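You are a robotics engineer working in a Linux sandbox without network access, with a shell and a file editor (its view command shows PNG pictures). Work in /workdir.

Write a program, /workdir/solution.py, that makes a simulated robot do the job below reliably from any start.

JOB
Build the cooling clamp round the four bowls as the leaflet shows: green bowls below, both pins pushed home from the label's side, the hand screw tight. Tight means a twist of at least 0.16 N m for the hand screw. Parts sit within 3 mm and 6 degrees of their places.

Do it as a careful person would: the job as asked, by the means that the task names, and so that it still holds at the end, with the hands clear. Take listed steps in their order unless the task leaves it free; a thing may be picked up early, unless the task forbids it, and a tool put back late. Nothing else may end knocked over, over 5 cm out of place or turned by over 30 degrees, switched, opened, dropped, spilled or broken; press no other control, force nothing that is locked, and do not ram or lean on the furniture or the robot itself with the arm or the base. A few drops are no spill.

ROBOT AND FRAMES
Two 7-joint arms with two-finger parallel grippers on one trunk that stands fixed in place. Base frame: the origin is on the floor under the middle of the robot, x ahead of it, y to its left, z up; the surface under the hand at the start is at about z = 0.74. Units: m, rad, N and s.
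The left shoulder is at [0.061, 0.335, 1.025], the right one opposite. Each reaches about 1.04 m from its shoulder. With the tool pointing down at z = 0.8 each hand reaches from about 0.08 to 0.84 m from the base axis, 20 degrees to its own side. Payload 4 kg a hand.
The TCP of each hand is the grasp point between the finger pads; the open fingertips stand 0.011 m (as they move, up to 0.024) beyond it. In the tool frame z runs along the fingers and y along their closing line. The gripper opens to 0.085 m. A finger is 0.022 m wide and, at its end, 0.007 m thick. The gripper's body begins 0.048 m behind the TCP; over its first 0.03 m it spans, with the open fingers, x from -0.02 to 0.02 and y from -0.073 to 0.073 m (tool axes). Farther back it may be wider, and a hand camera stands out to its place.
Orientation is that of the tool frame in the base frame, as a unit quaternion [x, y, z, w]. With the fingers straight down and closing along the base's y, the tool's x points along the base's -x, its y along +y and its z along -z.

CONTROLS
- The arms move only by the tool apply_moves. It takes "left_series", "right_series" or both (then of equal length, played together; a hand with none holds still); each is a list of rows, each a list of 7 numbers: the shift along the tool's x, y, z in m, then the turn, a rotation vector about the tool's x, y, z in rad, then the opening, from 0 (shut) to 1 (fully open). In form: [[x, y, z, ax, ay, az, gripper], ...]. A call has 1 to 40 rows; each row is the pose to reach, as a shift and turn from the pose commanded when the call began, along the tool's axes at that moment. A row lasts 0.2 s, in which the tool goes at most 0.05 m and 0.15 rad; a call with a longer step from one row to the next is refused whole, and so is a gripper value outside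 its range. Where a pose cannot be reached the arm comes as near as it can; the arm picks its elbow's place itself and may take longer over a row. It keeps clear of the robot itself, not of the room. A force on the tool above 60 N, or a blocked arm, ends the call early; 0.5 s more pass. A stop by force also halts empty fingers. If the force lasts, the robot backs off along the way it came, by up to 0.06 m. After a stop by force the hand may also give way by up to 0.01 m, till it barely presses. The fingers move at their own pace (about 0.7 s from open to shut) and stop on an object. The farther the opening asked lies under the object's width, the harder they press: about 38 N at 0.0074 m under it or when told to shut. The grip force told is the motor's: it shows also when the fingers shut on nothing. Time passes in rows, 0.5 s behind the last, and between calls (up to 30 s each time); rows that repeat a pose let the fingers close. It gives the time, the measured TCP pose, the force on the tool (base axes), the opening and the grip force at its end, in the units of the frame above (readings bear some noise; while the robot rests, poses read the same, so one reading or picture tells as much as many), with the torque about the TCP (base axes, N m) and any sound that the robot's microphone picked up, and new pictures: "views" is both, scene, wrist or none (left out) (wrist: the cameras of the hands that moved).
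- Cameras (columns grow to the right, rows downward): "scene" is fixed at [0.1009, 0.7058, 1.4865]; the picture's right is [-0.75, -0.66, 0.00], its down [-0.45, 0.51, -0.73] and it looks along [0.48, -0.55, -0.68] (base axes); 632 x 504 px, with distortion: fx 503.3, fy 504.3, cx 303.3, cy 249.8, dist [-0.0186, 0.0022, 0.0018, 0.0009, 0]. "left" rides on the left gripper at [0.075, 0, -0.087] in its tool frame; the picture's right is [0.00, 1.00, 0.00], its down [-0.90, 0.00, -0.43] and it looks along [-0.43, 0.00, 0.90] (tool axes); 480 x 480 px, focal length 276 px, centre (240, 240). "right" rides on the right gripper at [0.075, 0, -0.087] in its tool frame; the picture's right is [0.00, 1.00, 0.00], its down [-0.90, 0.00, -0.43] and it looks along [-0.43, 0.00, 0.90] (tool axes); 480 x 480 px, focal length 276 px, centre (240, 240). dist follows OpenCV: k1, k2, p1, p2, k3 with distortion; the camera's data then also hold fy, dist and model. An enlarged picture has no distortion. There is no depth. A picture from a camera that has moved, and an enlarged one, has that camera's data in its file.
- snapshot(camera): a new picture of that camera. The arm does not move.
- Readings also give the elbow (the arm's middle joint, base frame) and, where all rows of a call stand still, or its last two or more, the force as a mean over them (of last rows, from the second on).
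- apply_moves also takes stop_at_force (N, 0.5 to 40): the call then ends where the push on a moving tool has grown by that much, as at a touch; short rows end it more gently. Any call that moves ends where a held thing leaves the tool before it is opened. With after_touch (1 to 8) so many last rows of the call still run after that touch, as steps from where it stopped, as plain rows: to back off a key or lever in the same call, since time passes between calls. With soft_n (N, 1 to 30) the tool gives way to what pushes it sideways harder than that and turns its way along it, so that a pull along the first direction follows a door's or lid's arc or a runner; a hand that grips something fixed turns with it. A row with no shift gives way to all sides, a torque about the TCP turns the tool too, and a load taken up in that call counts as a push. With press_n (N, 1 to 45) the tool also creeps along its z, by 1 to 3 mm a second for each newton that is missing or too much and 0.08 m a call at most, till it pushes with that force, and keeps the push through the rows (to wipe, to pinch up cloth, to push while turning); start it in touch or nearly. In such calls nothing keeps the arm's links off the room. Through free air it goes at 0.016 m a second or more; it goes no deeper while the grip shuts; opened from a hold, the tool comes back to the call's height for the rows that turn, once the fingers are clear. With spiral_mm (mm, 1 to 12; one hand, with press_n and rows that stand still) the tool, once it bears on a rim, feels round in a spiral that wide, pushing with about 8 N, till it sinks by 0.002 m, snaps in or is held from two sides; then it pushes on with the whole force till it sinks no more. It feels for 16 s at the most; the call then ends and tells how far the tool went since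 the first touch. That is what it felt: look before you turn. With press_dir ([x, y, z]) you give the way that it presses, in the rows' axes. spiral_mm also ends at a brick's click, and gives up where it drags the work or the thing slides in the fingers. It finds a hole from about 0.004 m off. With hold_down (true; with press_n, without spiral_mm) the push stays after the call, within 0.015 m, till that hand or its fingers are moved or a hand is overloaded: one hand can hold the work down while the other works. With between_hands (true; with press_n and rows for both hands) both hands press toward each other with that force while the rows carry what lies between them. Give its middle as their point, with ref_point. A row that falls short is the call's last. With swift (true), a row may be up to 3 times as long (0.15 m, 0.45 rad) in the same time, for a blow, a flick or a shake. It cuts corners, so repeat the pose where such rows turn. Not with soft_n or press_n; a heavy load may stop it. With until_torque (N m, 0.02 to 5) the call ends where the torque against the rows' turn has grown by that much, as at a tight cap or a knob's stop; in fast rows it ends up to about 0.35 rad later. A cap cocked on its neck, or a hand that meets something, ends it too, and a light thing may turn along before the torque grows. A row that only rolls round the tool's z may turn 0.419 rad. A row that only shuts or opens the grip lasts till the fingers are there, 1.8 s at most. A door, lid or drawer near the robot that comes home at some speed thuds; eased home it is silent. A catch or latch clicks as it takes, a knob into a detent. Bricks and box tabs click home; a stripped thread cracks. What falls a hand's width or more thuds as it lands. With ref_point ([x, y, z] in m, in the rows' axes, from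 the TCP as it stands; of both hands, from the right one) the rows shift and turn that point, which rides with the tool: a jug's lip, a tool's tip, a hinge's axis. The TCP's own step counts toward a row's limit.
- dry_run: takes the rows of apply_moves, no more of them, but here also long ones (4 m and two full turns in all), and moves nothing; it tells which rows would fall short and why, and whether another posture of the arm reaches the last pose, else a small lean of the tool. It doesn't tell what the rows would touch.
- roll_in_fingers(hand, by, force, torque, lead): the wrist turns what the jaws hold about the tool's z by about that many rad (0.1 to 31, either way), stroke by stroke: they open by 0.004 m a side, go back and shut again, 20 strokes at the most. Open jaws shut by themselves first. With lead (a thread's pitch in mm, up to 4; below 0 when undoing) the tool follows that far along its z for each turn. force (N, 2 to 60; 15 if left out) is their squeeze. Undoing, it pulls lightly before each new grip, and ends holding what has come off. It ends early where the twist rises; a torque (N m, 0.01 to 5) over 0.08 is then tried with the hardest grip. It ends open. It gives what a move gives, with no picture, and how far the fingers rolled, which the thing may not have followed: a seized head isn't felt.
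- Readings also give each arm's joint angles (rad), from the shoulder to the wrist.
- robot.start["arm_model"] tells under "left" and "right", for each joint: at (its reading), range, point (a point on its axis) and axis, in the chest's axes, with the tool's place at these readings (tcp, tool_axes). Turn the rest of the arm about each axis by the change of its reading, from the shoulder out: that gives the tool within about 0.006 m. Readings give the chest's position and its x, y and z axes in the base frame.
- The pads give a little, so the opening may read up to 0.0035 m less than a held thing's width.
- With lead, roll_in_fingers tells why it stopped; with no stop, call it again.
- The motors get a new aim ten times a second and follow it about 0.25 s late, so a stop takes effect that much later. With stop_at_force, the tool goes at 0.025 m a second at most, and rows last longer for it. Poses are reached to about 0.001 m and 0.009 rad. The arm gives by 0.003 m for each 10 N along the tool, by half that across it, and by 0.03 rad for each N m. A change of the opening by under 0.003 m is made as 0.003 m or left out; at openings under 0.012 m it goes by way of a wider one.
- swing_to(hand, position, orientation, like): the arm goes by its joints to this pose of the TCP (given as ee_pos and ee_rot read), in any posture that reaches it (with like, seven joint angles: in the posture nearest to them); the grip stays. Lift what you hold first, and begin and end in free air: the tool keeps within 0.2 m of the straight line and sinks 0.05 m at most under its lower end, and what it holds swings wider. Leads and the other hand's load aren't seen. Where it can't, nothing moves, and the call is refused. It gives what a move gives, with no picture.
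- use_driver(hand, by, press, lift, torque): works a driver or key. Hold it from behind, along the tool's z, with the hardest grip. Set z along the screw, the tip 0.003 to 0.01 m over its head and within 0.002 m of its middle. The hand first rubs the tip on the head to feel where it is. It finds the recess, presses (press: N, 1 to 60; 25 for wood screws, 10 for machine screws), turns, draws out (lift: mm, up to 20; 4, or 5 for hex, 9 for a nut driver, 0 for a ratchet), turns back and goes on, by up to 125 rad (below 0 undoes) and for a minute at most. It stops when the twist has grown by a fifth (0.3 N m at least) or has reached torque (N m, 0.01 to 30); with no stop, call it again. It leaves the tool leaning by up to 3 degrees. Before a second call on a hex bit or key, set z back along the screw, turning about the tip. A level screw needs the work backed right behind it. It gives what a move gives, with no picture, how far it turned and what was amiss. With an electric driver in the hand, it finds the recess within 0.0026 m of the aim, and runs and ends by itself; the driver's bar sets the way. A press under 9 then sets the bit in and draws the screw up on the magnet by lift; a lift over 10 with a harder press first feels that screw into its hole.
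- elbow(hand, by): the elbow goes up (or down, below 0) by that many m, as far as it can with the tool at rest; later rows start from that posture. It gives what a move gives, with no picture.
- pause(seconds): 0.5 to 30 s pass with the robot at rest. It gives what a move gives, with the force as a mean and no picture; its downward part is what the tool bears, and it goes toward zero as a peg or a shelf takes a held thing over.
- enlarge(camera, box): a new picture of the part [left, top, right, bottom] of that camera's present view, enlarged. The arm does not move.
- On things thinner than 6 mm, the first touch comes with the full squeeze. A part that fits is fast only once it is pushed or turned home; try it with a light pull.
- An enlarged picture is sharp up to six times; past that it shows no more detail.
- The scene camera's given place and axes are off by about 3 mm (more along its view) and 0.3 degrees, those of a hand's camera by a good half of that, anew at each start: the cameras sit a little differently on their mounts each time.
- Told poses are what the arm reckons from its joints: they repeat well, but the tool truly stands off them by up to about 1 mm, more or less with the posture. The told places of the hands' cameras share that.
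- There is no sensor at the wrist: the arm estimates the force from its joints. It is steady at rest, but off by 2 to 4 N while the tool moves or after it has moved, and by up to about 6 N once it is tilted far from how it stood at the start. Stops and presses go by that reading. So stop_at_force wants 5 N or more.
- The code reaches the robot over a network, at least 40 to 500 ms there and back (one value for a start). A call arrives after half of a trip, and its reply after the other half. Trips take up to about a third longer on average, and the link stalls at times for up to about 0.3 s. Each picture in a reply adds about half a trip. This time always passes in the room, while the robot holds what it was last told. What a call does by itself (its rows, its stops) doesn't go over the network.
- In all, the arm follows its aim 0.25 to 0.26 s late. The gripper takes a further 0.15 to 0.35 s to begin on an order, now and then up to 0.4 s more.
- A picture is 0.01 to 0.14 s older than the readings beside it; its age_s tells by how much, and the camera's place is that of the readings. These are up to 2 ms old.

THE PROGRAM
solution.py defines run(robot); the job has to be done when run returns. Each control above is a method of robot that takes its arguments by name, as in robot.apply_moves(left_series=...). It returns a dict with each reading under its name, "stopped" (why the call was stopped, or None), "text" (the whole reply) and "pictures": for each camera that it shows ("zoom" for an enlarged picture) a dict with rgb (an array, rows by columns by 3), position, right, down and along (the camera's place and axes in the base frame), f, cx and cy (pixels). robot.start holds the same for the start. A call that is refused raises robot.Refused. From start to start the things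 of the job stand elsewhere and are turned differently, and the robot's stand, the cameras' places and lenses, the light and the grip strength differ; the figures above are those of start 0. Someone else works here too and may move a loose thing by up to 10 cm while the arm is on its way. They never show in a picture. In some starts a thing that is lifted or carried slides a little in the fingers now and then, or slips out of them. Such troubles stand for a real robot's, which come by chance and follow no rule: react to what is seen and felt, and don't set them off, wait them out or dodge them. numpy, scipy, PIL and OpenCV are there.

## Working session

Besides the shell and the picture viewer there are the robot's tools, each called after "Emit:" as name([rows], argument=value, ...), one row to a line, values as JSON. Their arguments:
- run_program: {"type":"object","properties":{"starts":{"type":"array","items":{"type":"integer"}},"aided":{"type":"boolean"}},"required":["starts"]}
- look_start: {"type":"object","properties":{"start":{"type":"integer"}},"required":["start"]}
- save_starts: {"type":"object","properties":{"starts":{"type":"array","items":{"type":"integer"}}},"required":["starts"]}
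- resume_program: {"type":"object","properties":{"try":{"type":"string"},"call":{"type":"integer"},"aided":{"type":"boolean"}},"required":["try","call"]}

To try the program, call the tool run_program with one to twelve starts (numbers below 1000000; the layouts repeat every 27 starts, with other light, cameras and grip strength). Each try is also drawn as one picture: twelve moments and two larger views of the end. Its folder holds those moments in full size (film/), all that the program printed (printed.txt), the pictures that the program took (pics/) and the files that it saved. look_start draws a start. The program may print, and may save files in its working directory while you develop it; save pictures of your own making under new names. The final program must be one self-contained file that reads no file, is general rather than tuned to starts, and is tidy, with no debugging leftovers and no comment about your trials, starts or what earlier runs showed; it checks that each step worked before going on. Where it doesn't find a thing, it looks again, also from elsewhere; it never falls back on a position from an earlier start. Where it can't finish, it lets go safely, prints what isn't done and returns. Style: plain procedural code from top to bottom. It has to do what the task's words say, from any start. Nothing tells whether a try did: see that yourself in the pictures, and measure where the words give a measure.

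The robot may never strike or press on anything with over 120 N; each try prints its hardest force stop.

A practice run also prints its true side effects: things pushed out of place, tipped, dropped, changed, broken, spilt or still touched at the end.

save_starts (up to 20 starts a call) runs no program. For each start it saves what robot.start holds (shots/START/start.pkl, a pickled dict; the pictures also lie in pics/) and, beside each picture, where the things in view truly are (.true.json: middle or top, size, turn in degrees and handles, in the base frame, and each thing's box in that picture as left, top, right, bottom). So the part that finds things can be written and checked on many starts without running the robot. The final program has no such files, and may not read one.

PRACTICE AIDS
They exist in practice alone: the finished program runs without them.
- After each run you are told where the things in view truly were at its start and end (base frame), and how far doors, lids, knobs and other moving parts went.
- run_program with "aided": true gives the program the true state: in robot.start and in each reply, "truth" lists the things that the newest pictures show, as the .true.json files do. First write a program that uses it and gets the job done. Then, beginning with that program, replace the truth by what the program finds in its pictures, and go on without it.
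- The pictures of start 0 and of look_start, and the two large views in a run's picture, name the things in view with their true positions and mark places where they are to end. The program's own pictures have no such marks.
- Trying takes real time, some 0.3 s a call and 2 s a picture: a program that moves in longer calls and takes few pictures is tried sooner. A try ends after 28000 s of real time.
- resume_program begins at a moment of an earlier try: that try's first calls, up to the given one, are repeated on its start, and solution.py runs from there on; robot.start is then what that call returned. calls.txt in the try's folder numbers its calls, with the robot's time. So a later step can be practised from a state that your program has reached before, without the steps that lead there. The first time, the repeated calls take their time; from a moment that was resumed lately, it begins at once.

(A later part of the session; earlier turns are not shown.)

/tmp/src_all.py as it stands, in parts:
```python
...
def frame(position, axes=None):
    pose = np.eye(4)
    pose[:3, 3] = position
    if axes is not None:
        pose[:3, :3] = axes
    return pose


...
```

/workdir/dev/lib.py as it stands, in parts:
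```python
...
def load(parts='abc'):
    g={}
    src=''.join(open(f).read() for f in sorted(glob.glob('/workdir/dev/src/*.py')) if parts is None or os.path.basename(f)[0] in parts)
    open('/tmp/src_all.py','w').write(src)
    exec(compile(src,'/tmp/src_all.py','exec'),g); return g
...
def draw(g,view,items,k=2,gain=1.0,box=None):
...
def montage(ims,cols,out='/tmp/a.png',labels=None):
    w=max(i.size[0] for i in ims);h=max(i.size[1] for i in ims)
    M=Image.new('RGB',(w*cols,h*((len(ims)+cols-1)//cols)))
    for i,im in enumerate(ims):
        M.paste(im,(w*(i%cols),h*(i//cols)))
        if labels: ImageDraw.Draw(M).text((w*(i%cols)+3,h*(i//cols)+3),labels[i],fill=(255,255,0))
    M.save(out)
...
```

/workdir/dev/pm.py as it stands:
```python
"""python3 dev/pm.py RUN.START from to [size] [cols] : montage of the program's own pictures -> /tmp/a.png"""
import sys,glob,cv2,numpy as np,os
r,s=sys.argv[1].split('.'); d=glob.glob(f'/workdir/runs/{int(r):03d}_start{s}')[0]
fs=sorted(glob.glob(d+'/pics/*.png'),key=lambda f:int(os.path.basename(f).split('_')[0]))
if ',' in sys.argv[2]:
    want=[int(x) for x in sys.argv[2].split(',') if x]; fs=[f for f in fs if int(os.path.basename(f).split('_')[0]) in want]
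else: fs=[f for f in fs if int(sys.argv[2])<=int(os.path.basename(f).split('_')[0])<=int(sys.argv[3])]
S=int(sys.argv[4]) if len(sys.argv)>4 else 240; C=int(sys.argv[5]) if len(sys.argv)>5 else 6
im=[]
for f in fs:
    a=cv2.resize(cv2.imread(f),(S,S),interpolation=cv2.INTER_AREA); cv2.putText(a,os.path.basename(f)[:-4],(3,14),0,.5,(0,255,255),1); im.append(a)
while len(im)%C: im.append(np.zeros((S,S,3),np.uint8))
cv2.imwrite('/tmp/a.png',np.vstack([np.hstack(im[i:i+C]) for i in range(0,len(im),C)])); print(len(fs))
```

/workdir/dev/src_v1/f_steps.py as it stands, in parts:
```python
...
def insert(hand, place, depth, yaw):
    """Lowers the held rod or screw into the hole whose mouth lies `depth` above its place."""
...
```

View /tmp/a.png

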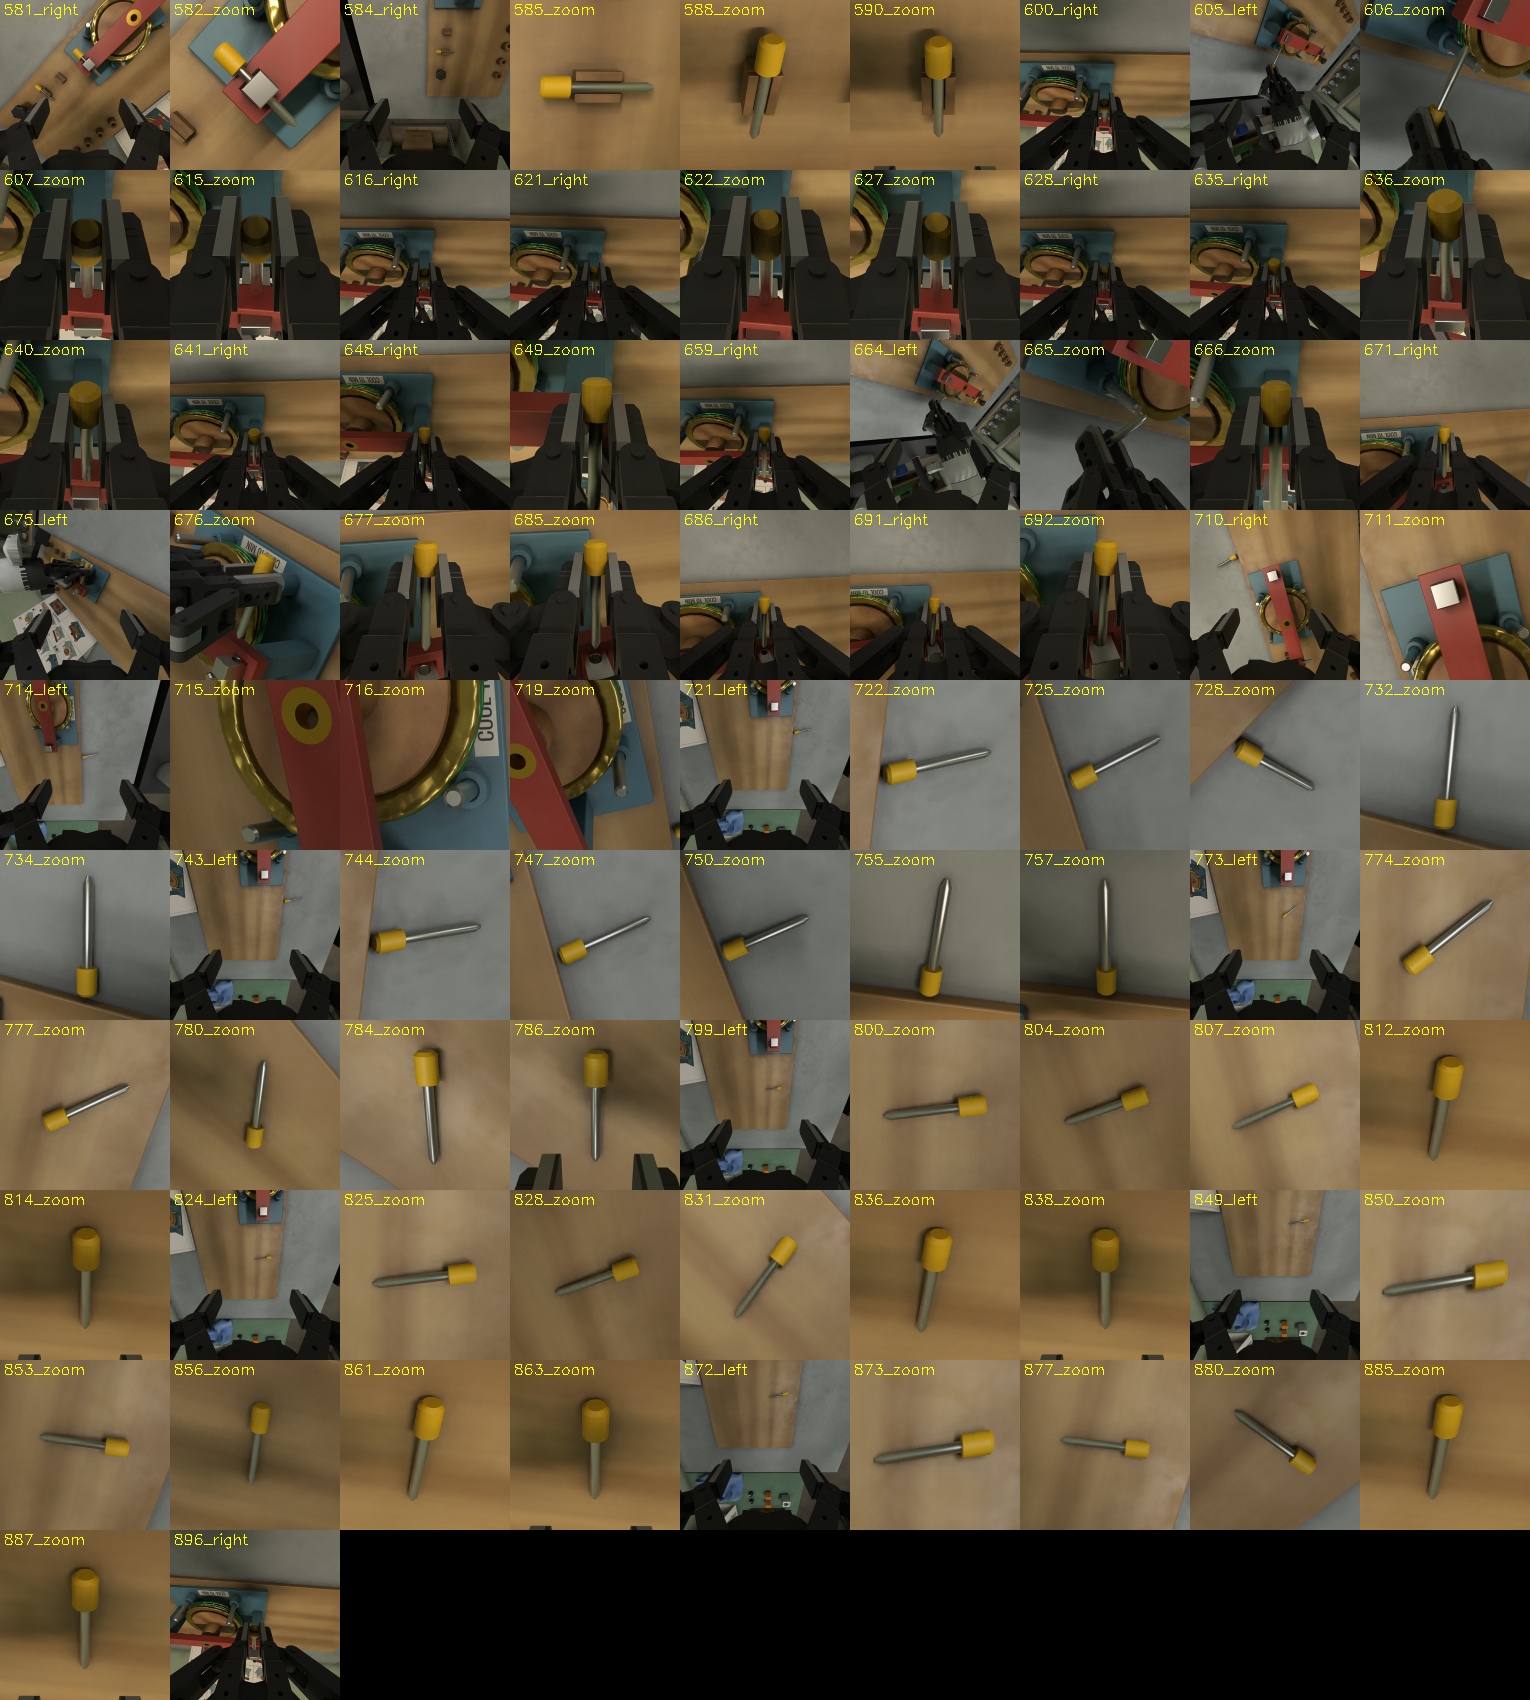

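```bash
cd /workdir; python3 dev/pm.py 25.118 605,606,607,615,622,627,636,640 0 400 4; awk '$1>=720 && $1<=850{printf "%s %.1f %s; ", $1, $2-t, substr($4,1,3)} {t=$2}' runs/025_start118/calls.txt
```

```text
8
720 0.9 dry; 721 6.6 app; 722 2.8 app; 723 0.2 enl; 724 2.2 app; 725 0.3 enl; 726 1.8 app; 727 1.1 app; 728 2.8 app; 729 1.9 app; 730 2.1 app; 731 0.4 dry; 732 5.8 app; 733 3.9 app; 734 4.1 app; 735 1.9 app; 736 2.0 app; 737 5.2 app; 738 0.2 sna; 739 0.6 enl; 740 0.8 dry; 741 2.6 app; 742 0.2 enl; 743 1.1 dry; 744 2.4 app; 745 0.3 enl; 746 4.9 app; 747 0.3 dry; 748 5.8 app; 749 1.6 app; 750 0.2 enl; 751 2.2 app; 752 0.3 enl; 753 1.8 app; 754 1.1 app; 755 1.1 app; 756 2.8 app; 757 1.5 app; 758 1.8 app; 759 5.8 app; 760 2.3 app; 761 5.0 app; 762 0.2 sna; 763 0.6 enl; 764 0.8 dry; 765 2.6 app; 766 0.2 enl; 767 0.9 dry; 768 3.4 app; 769 0.3 enl; 770 4.9 app; 771 0.3 dry; 772 5.8 app; 773 1.5 app; 774 0.3 enl; 775 2.2 app; 776 0.2 enl; 777 1.8 app; 778 1.1 app; 779 1.2 app; 780 2.7 app; 781 1.5 app; 782 1.8 app; 783 5.8 app; 784 2.3 app; 785 4.2 app; 786 0.2 sna; 787 0.7 enl; 788 0.7 dry; 789 3.0 app; 790 0.3 enl; 791 1.9 dry; 792 5.0 app; 793 0.2 enl; 794 7.7 app; 795 0.3 dry; 796 5.8 app; 797 1.6 app; 798 0.2 enl; 799 2.2 app; 800 0.2 enl; 801 1.9 app; 802 1.1 app; 803 2.7 app; 804 1.6 app; 805 1.7 app; 806 5.8 app; 807 2.4 app; 808 4.2 app; 809 0.2 sna; 810 0.6 enl; 811 0.8 dry; 812 2.8 app; 813 0.3 enl; 814 0.9 dry; 815 3.4 app; 816 0.3 enl; 817 6.0 app; 818 0.3 dry; 819 5.8 app; 820 1.6 app; 821 0.2 enl; 822 2.2 app; 823 0.3 enl; 824 1.7 app; 825 1.2 app; 826 1.2 app; 827 2.5 app; 828 2.1 app; 829 2.2 app; 830 0.3 dry; 831 3.6 app; 832 0.2 sna; 833 1.3 app; 834 0.4 dry; 835 5.8 app; 836 3.1 app; 837 0.3 sna; 838 0.4 enl; 839 0.5 enl; 840 5.8 app; 841 1.3 app; 842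 1.2 app; 843 1.3 app; 844 1.2 app; 845 1.1 app; 846 1.2 app; 847 0.2 enl; 848 0.5 sna; 849 1.3 app; 850 2.7 app; 
```

View /tmp/a.png

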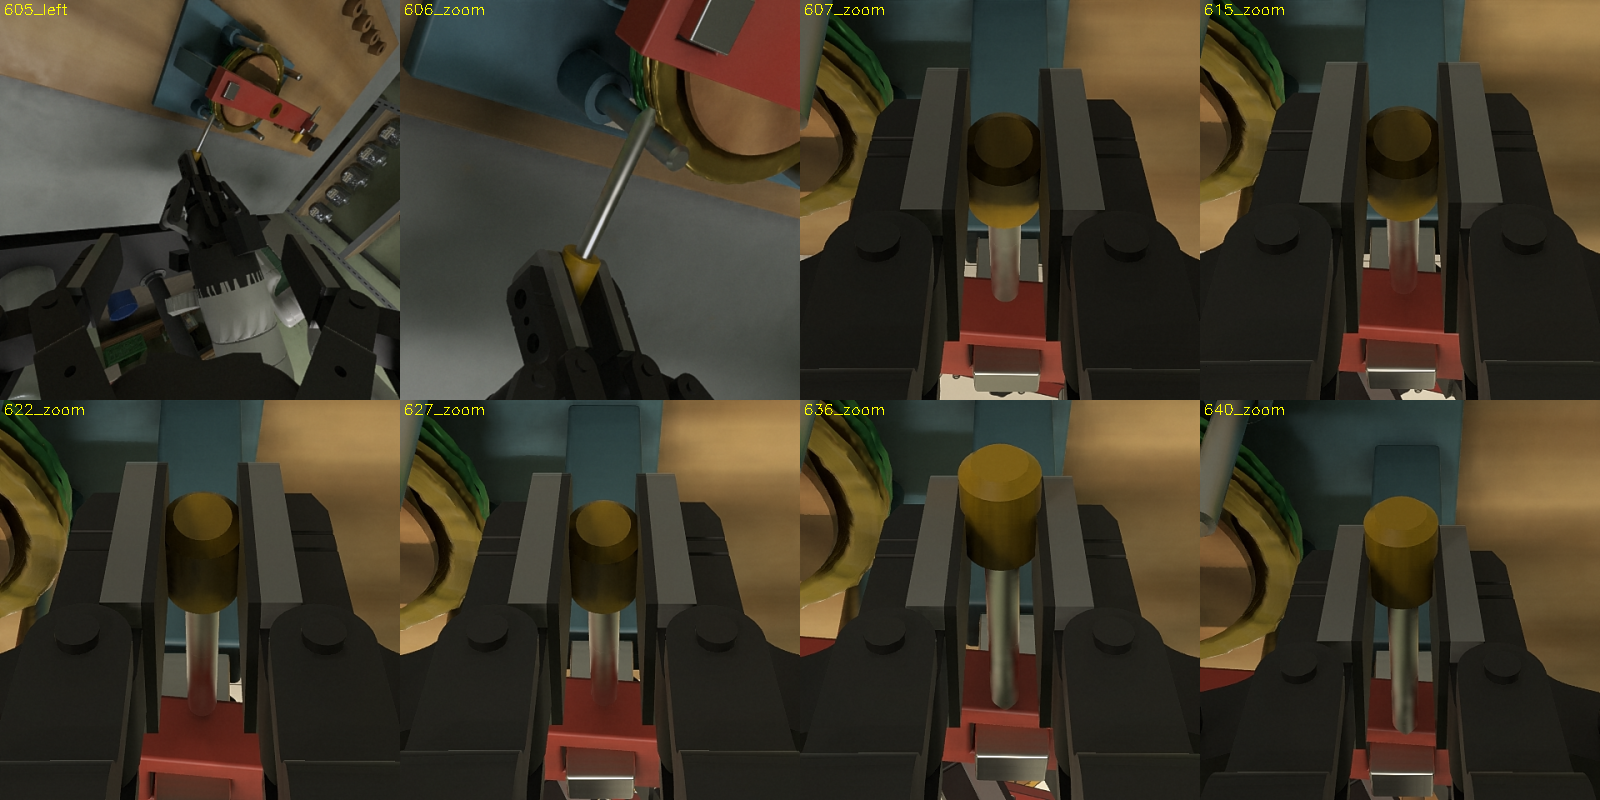

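```bash
cd /workdir; python3 dev/pm.py 25.118 330 570 190 9
```

```text
66
```

View /tmp/a.png

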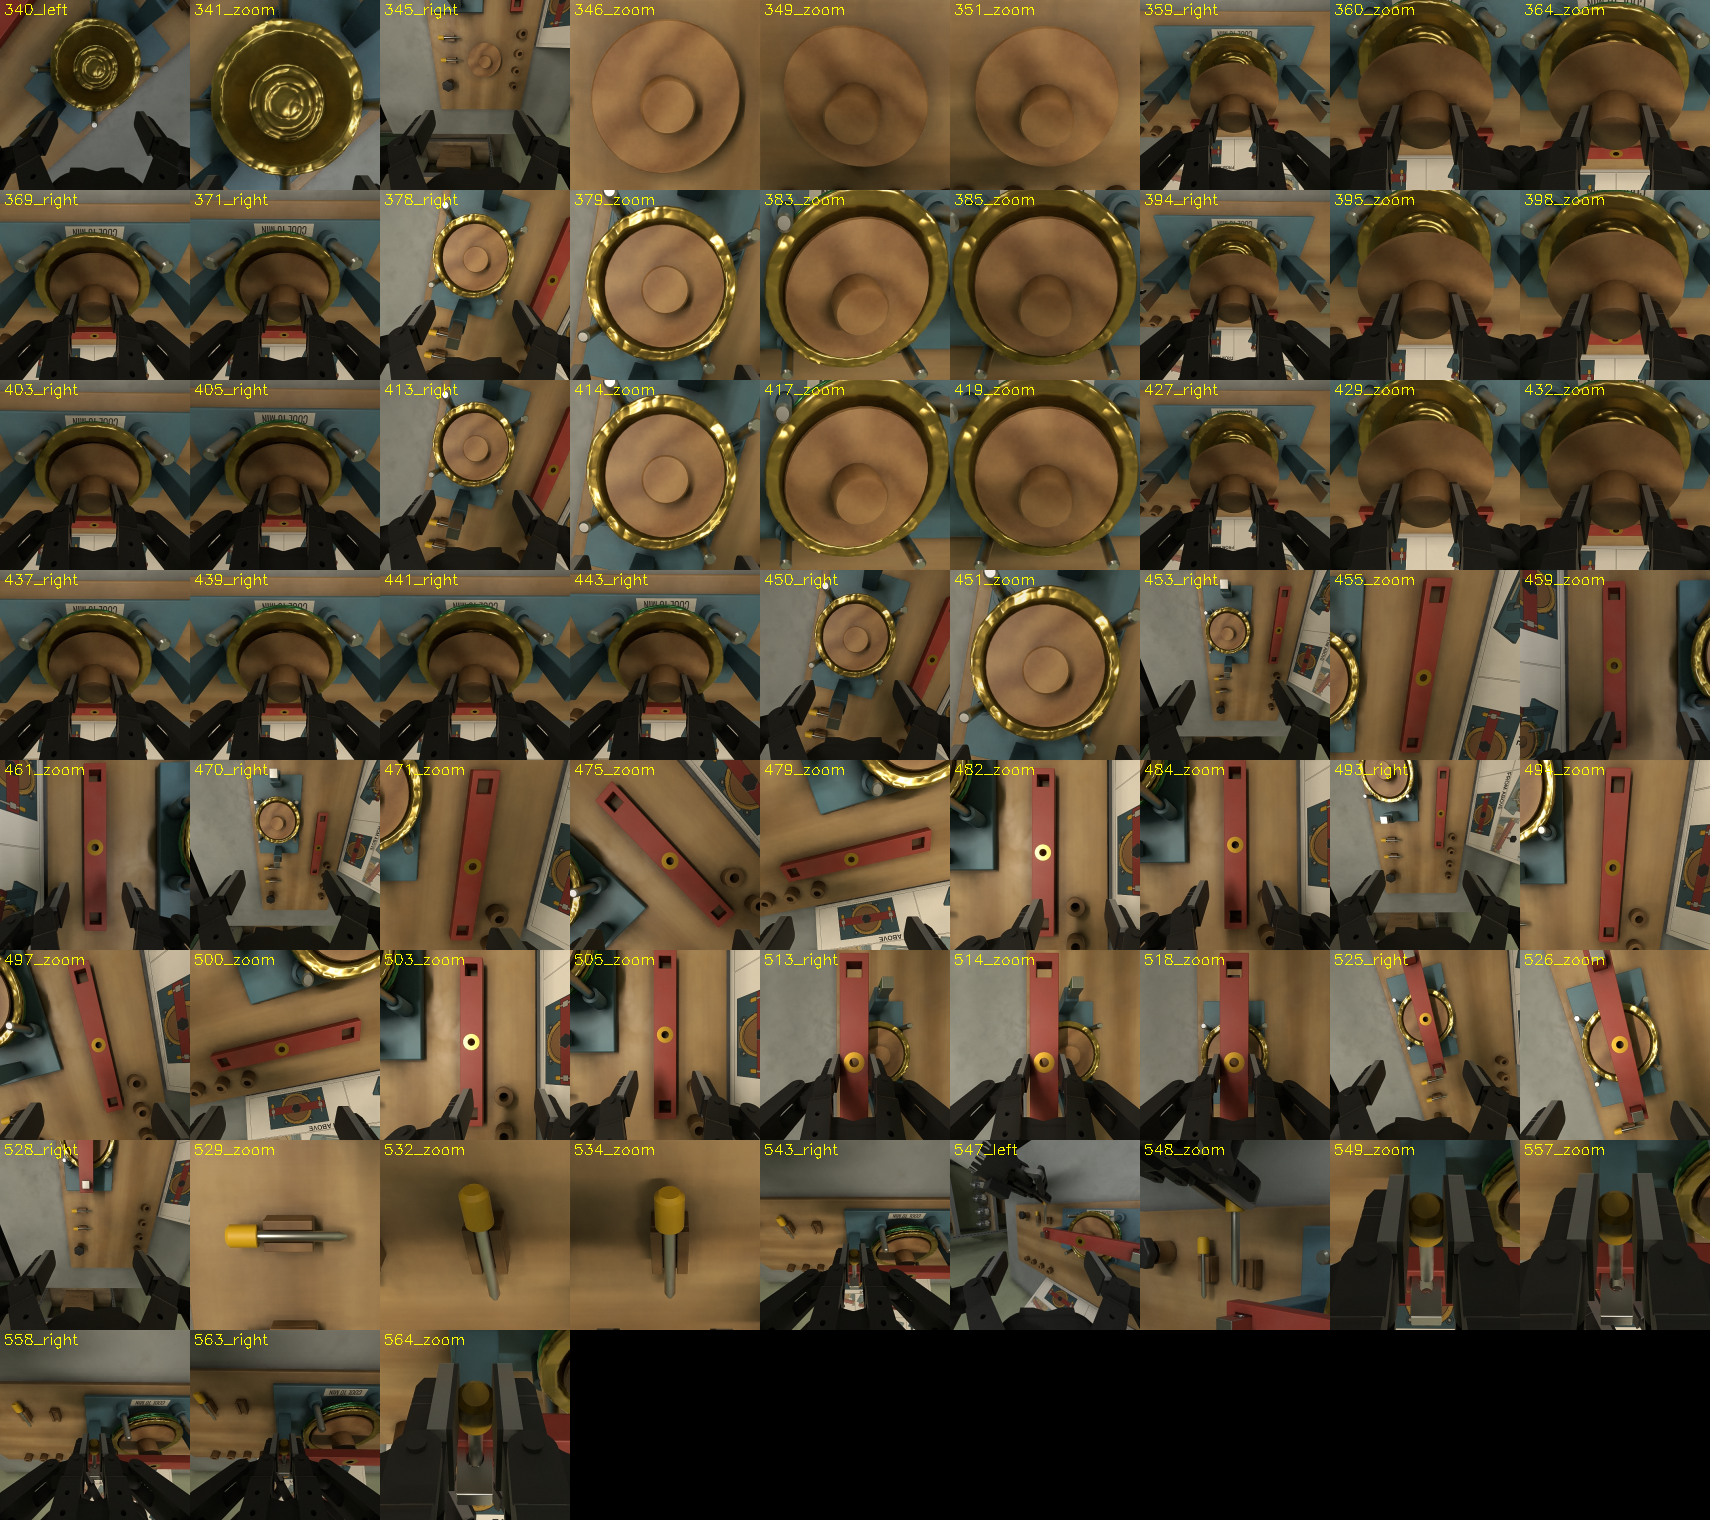

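```bash
cd /workdir; cat > dev/t_yoke.py <<'EOF'
import sys; sys.path.insert(0,'/workdir/dev')
from lib import *
g=load(None); frame,X,Y,Z,st=[g[k] for k in('frame','X','Y','Z','state')]
r,s=sys.argv[1].split('.'); d=glob.glob(f'/workdir/runs/{int(r):03d}_start{s}')[0]; y0=float(sys.argv[2])
def pic(f):
    j=json.load(open(f[:-4]+'.json')); j['rgb']=np.array(Image.open(f).convert('RGB')); return j
grey={h:g['grey_level'](pic(f'{d}/pics/000_{h}.png')['rgb']) for h in('left','right')}
st.update(base=frame((.545,y0,.762)),built=[(k,p) for _,k,p,_ in g['STEPS'][:9]],board=.752)
ims=[];L=[]
for n in sys.argv[3].split(','):
    f=glob.glob(f'{d}/pics/{int(n):03d}_*.png')[0]; h=f.split('_')[-1][:-4]; h=h if h!='zoom' else last; last=h
    p=pic(f); v=g['make_view'](p,grey[h],p['position'])
    if 'zoom' not in f: b,sup=g['fit_base'](v,st['base'],.006); st['base']=b
    place=frame(.096*Z)
    for lean in (1.5,4):
        yk,sr=g['fit_part']([v],'yoke',b@place,g['freedoms']([.004*X,.004*Y,.004*Z],[lean*X,1.5*Y,3*Z]))
        print(n,'base %.2f'%sup,'yoke',((yk-b@place)[:3,3]*1000).round(1),'ends',((g['carry'](np.linalg.inv(b)@yk,g['POSTS'])[:,2]-.096)*1000).round(1),'%.2f'%sr)
    ims.append(draw(g,v,[(g['yoke_outline'],yk,'lime')],k=1.1)); L.append(n)
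montage(ims,3,labels=L)
EOF
python3 dev/t_yoke.py 25.118 .08 513,518,525,526,547,605;  awk '$1>=470 && $1<=500{printf "%s %.1f %s; ", $1, $2-t, substr($4,1,3)} {t=$2}' runs/025_start118/calls.txt
```

```text
513 base 0.29 yoke [2.6 0.5 0.6] ends [0.9 0.3] 0.09
513 base 0.29 yoke [ 1.6 -2.6 -1. ] ends [ 5.4 -7.3] 0.12
518 base 0.29 yoke [-2.6 -1.6  1.6] ends [1.9 1.3] 0.31
518 base 0.29 yoke [-2.6 -1.4  1.6] ends [2.2 1. ] 0.30
525 base 0.88 yoke [ 0.1 -0.2 -0.1] ends [ 0.5 -0.7] 0.85
525 base 0.88 yoke [0.2 0.  3.3] ends [0.8 5.8] 0.87
526 base 0.88 yoke [ 0.1 -0.3  0.1] ends [ 0.7 -0.5] 0.85
526 base 0.88 yoke [ 0.1 -0.3  0.6] ends [ 1.7 -0.5] 0.83
547 base 0.94 yoke [ 0.5 -0.7 -0.8] ends [-0.7 -0.9] 0.90
547 base 0.94 yoke [ 0.5 -0.7 -0.8] ends [-0.7 -0.9] 0.90
605 base 0.79 yoke [-1.2 -3.2  5.5] ends [3.6 7.4] 0.81
605 base 0.79 yoke [-1.1 -1.4  6.2] ends [ 1.1 11.2] 0.83
470 2.0 app; 471 0.4 dry; 472 3.0 app; 473 0.2 sna; 474 0.4 enl; 475 3.0 app; 476 0.3 sna; 477 0.6 enl; 478 0.5 dry; 479 6.4 app; 480 0.3 enl; 481 2.2 app; 482 0.2 enl; 483 1.8 app; 484 1.2 app; 485 2.7 app; 486 2.1 app; 487 2.2 app; 488 0.3 dry; 489 3.0 app; 490 0.4 sna; 491 1.3 app; 492 0.4 dry; 493 5.2 app; 494 0.2 sna; 495 0.5 enl; 496 0.4 enl; 497 6.8 app; 498 3.4 app; 499 1.3 app; 500 1.2 app; 
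```

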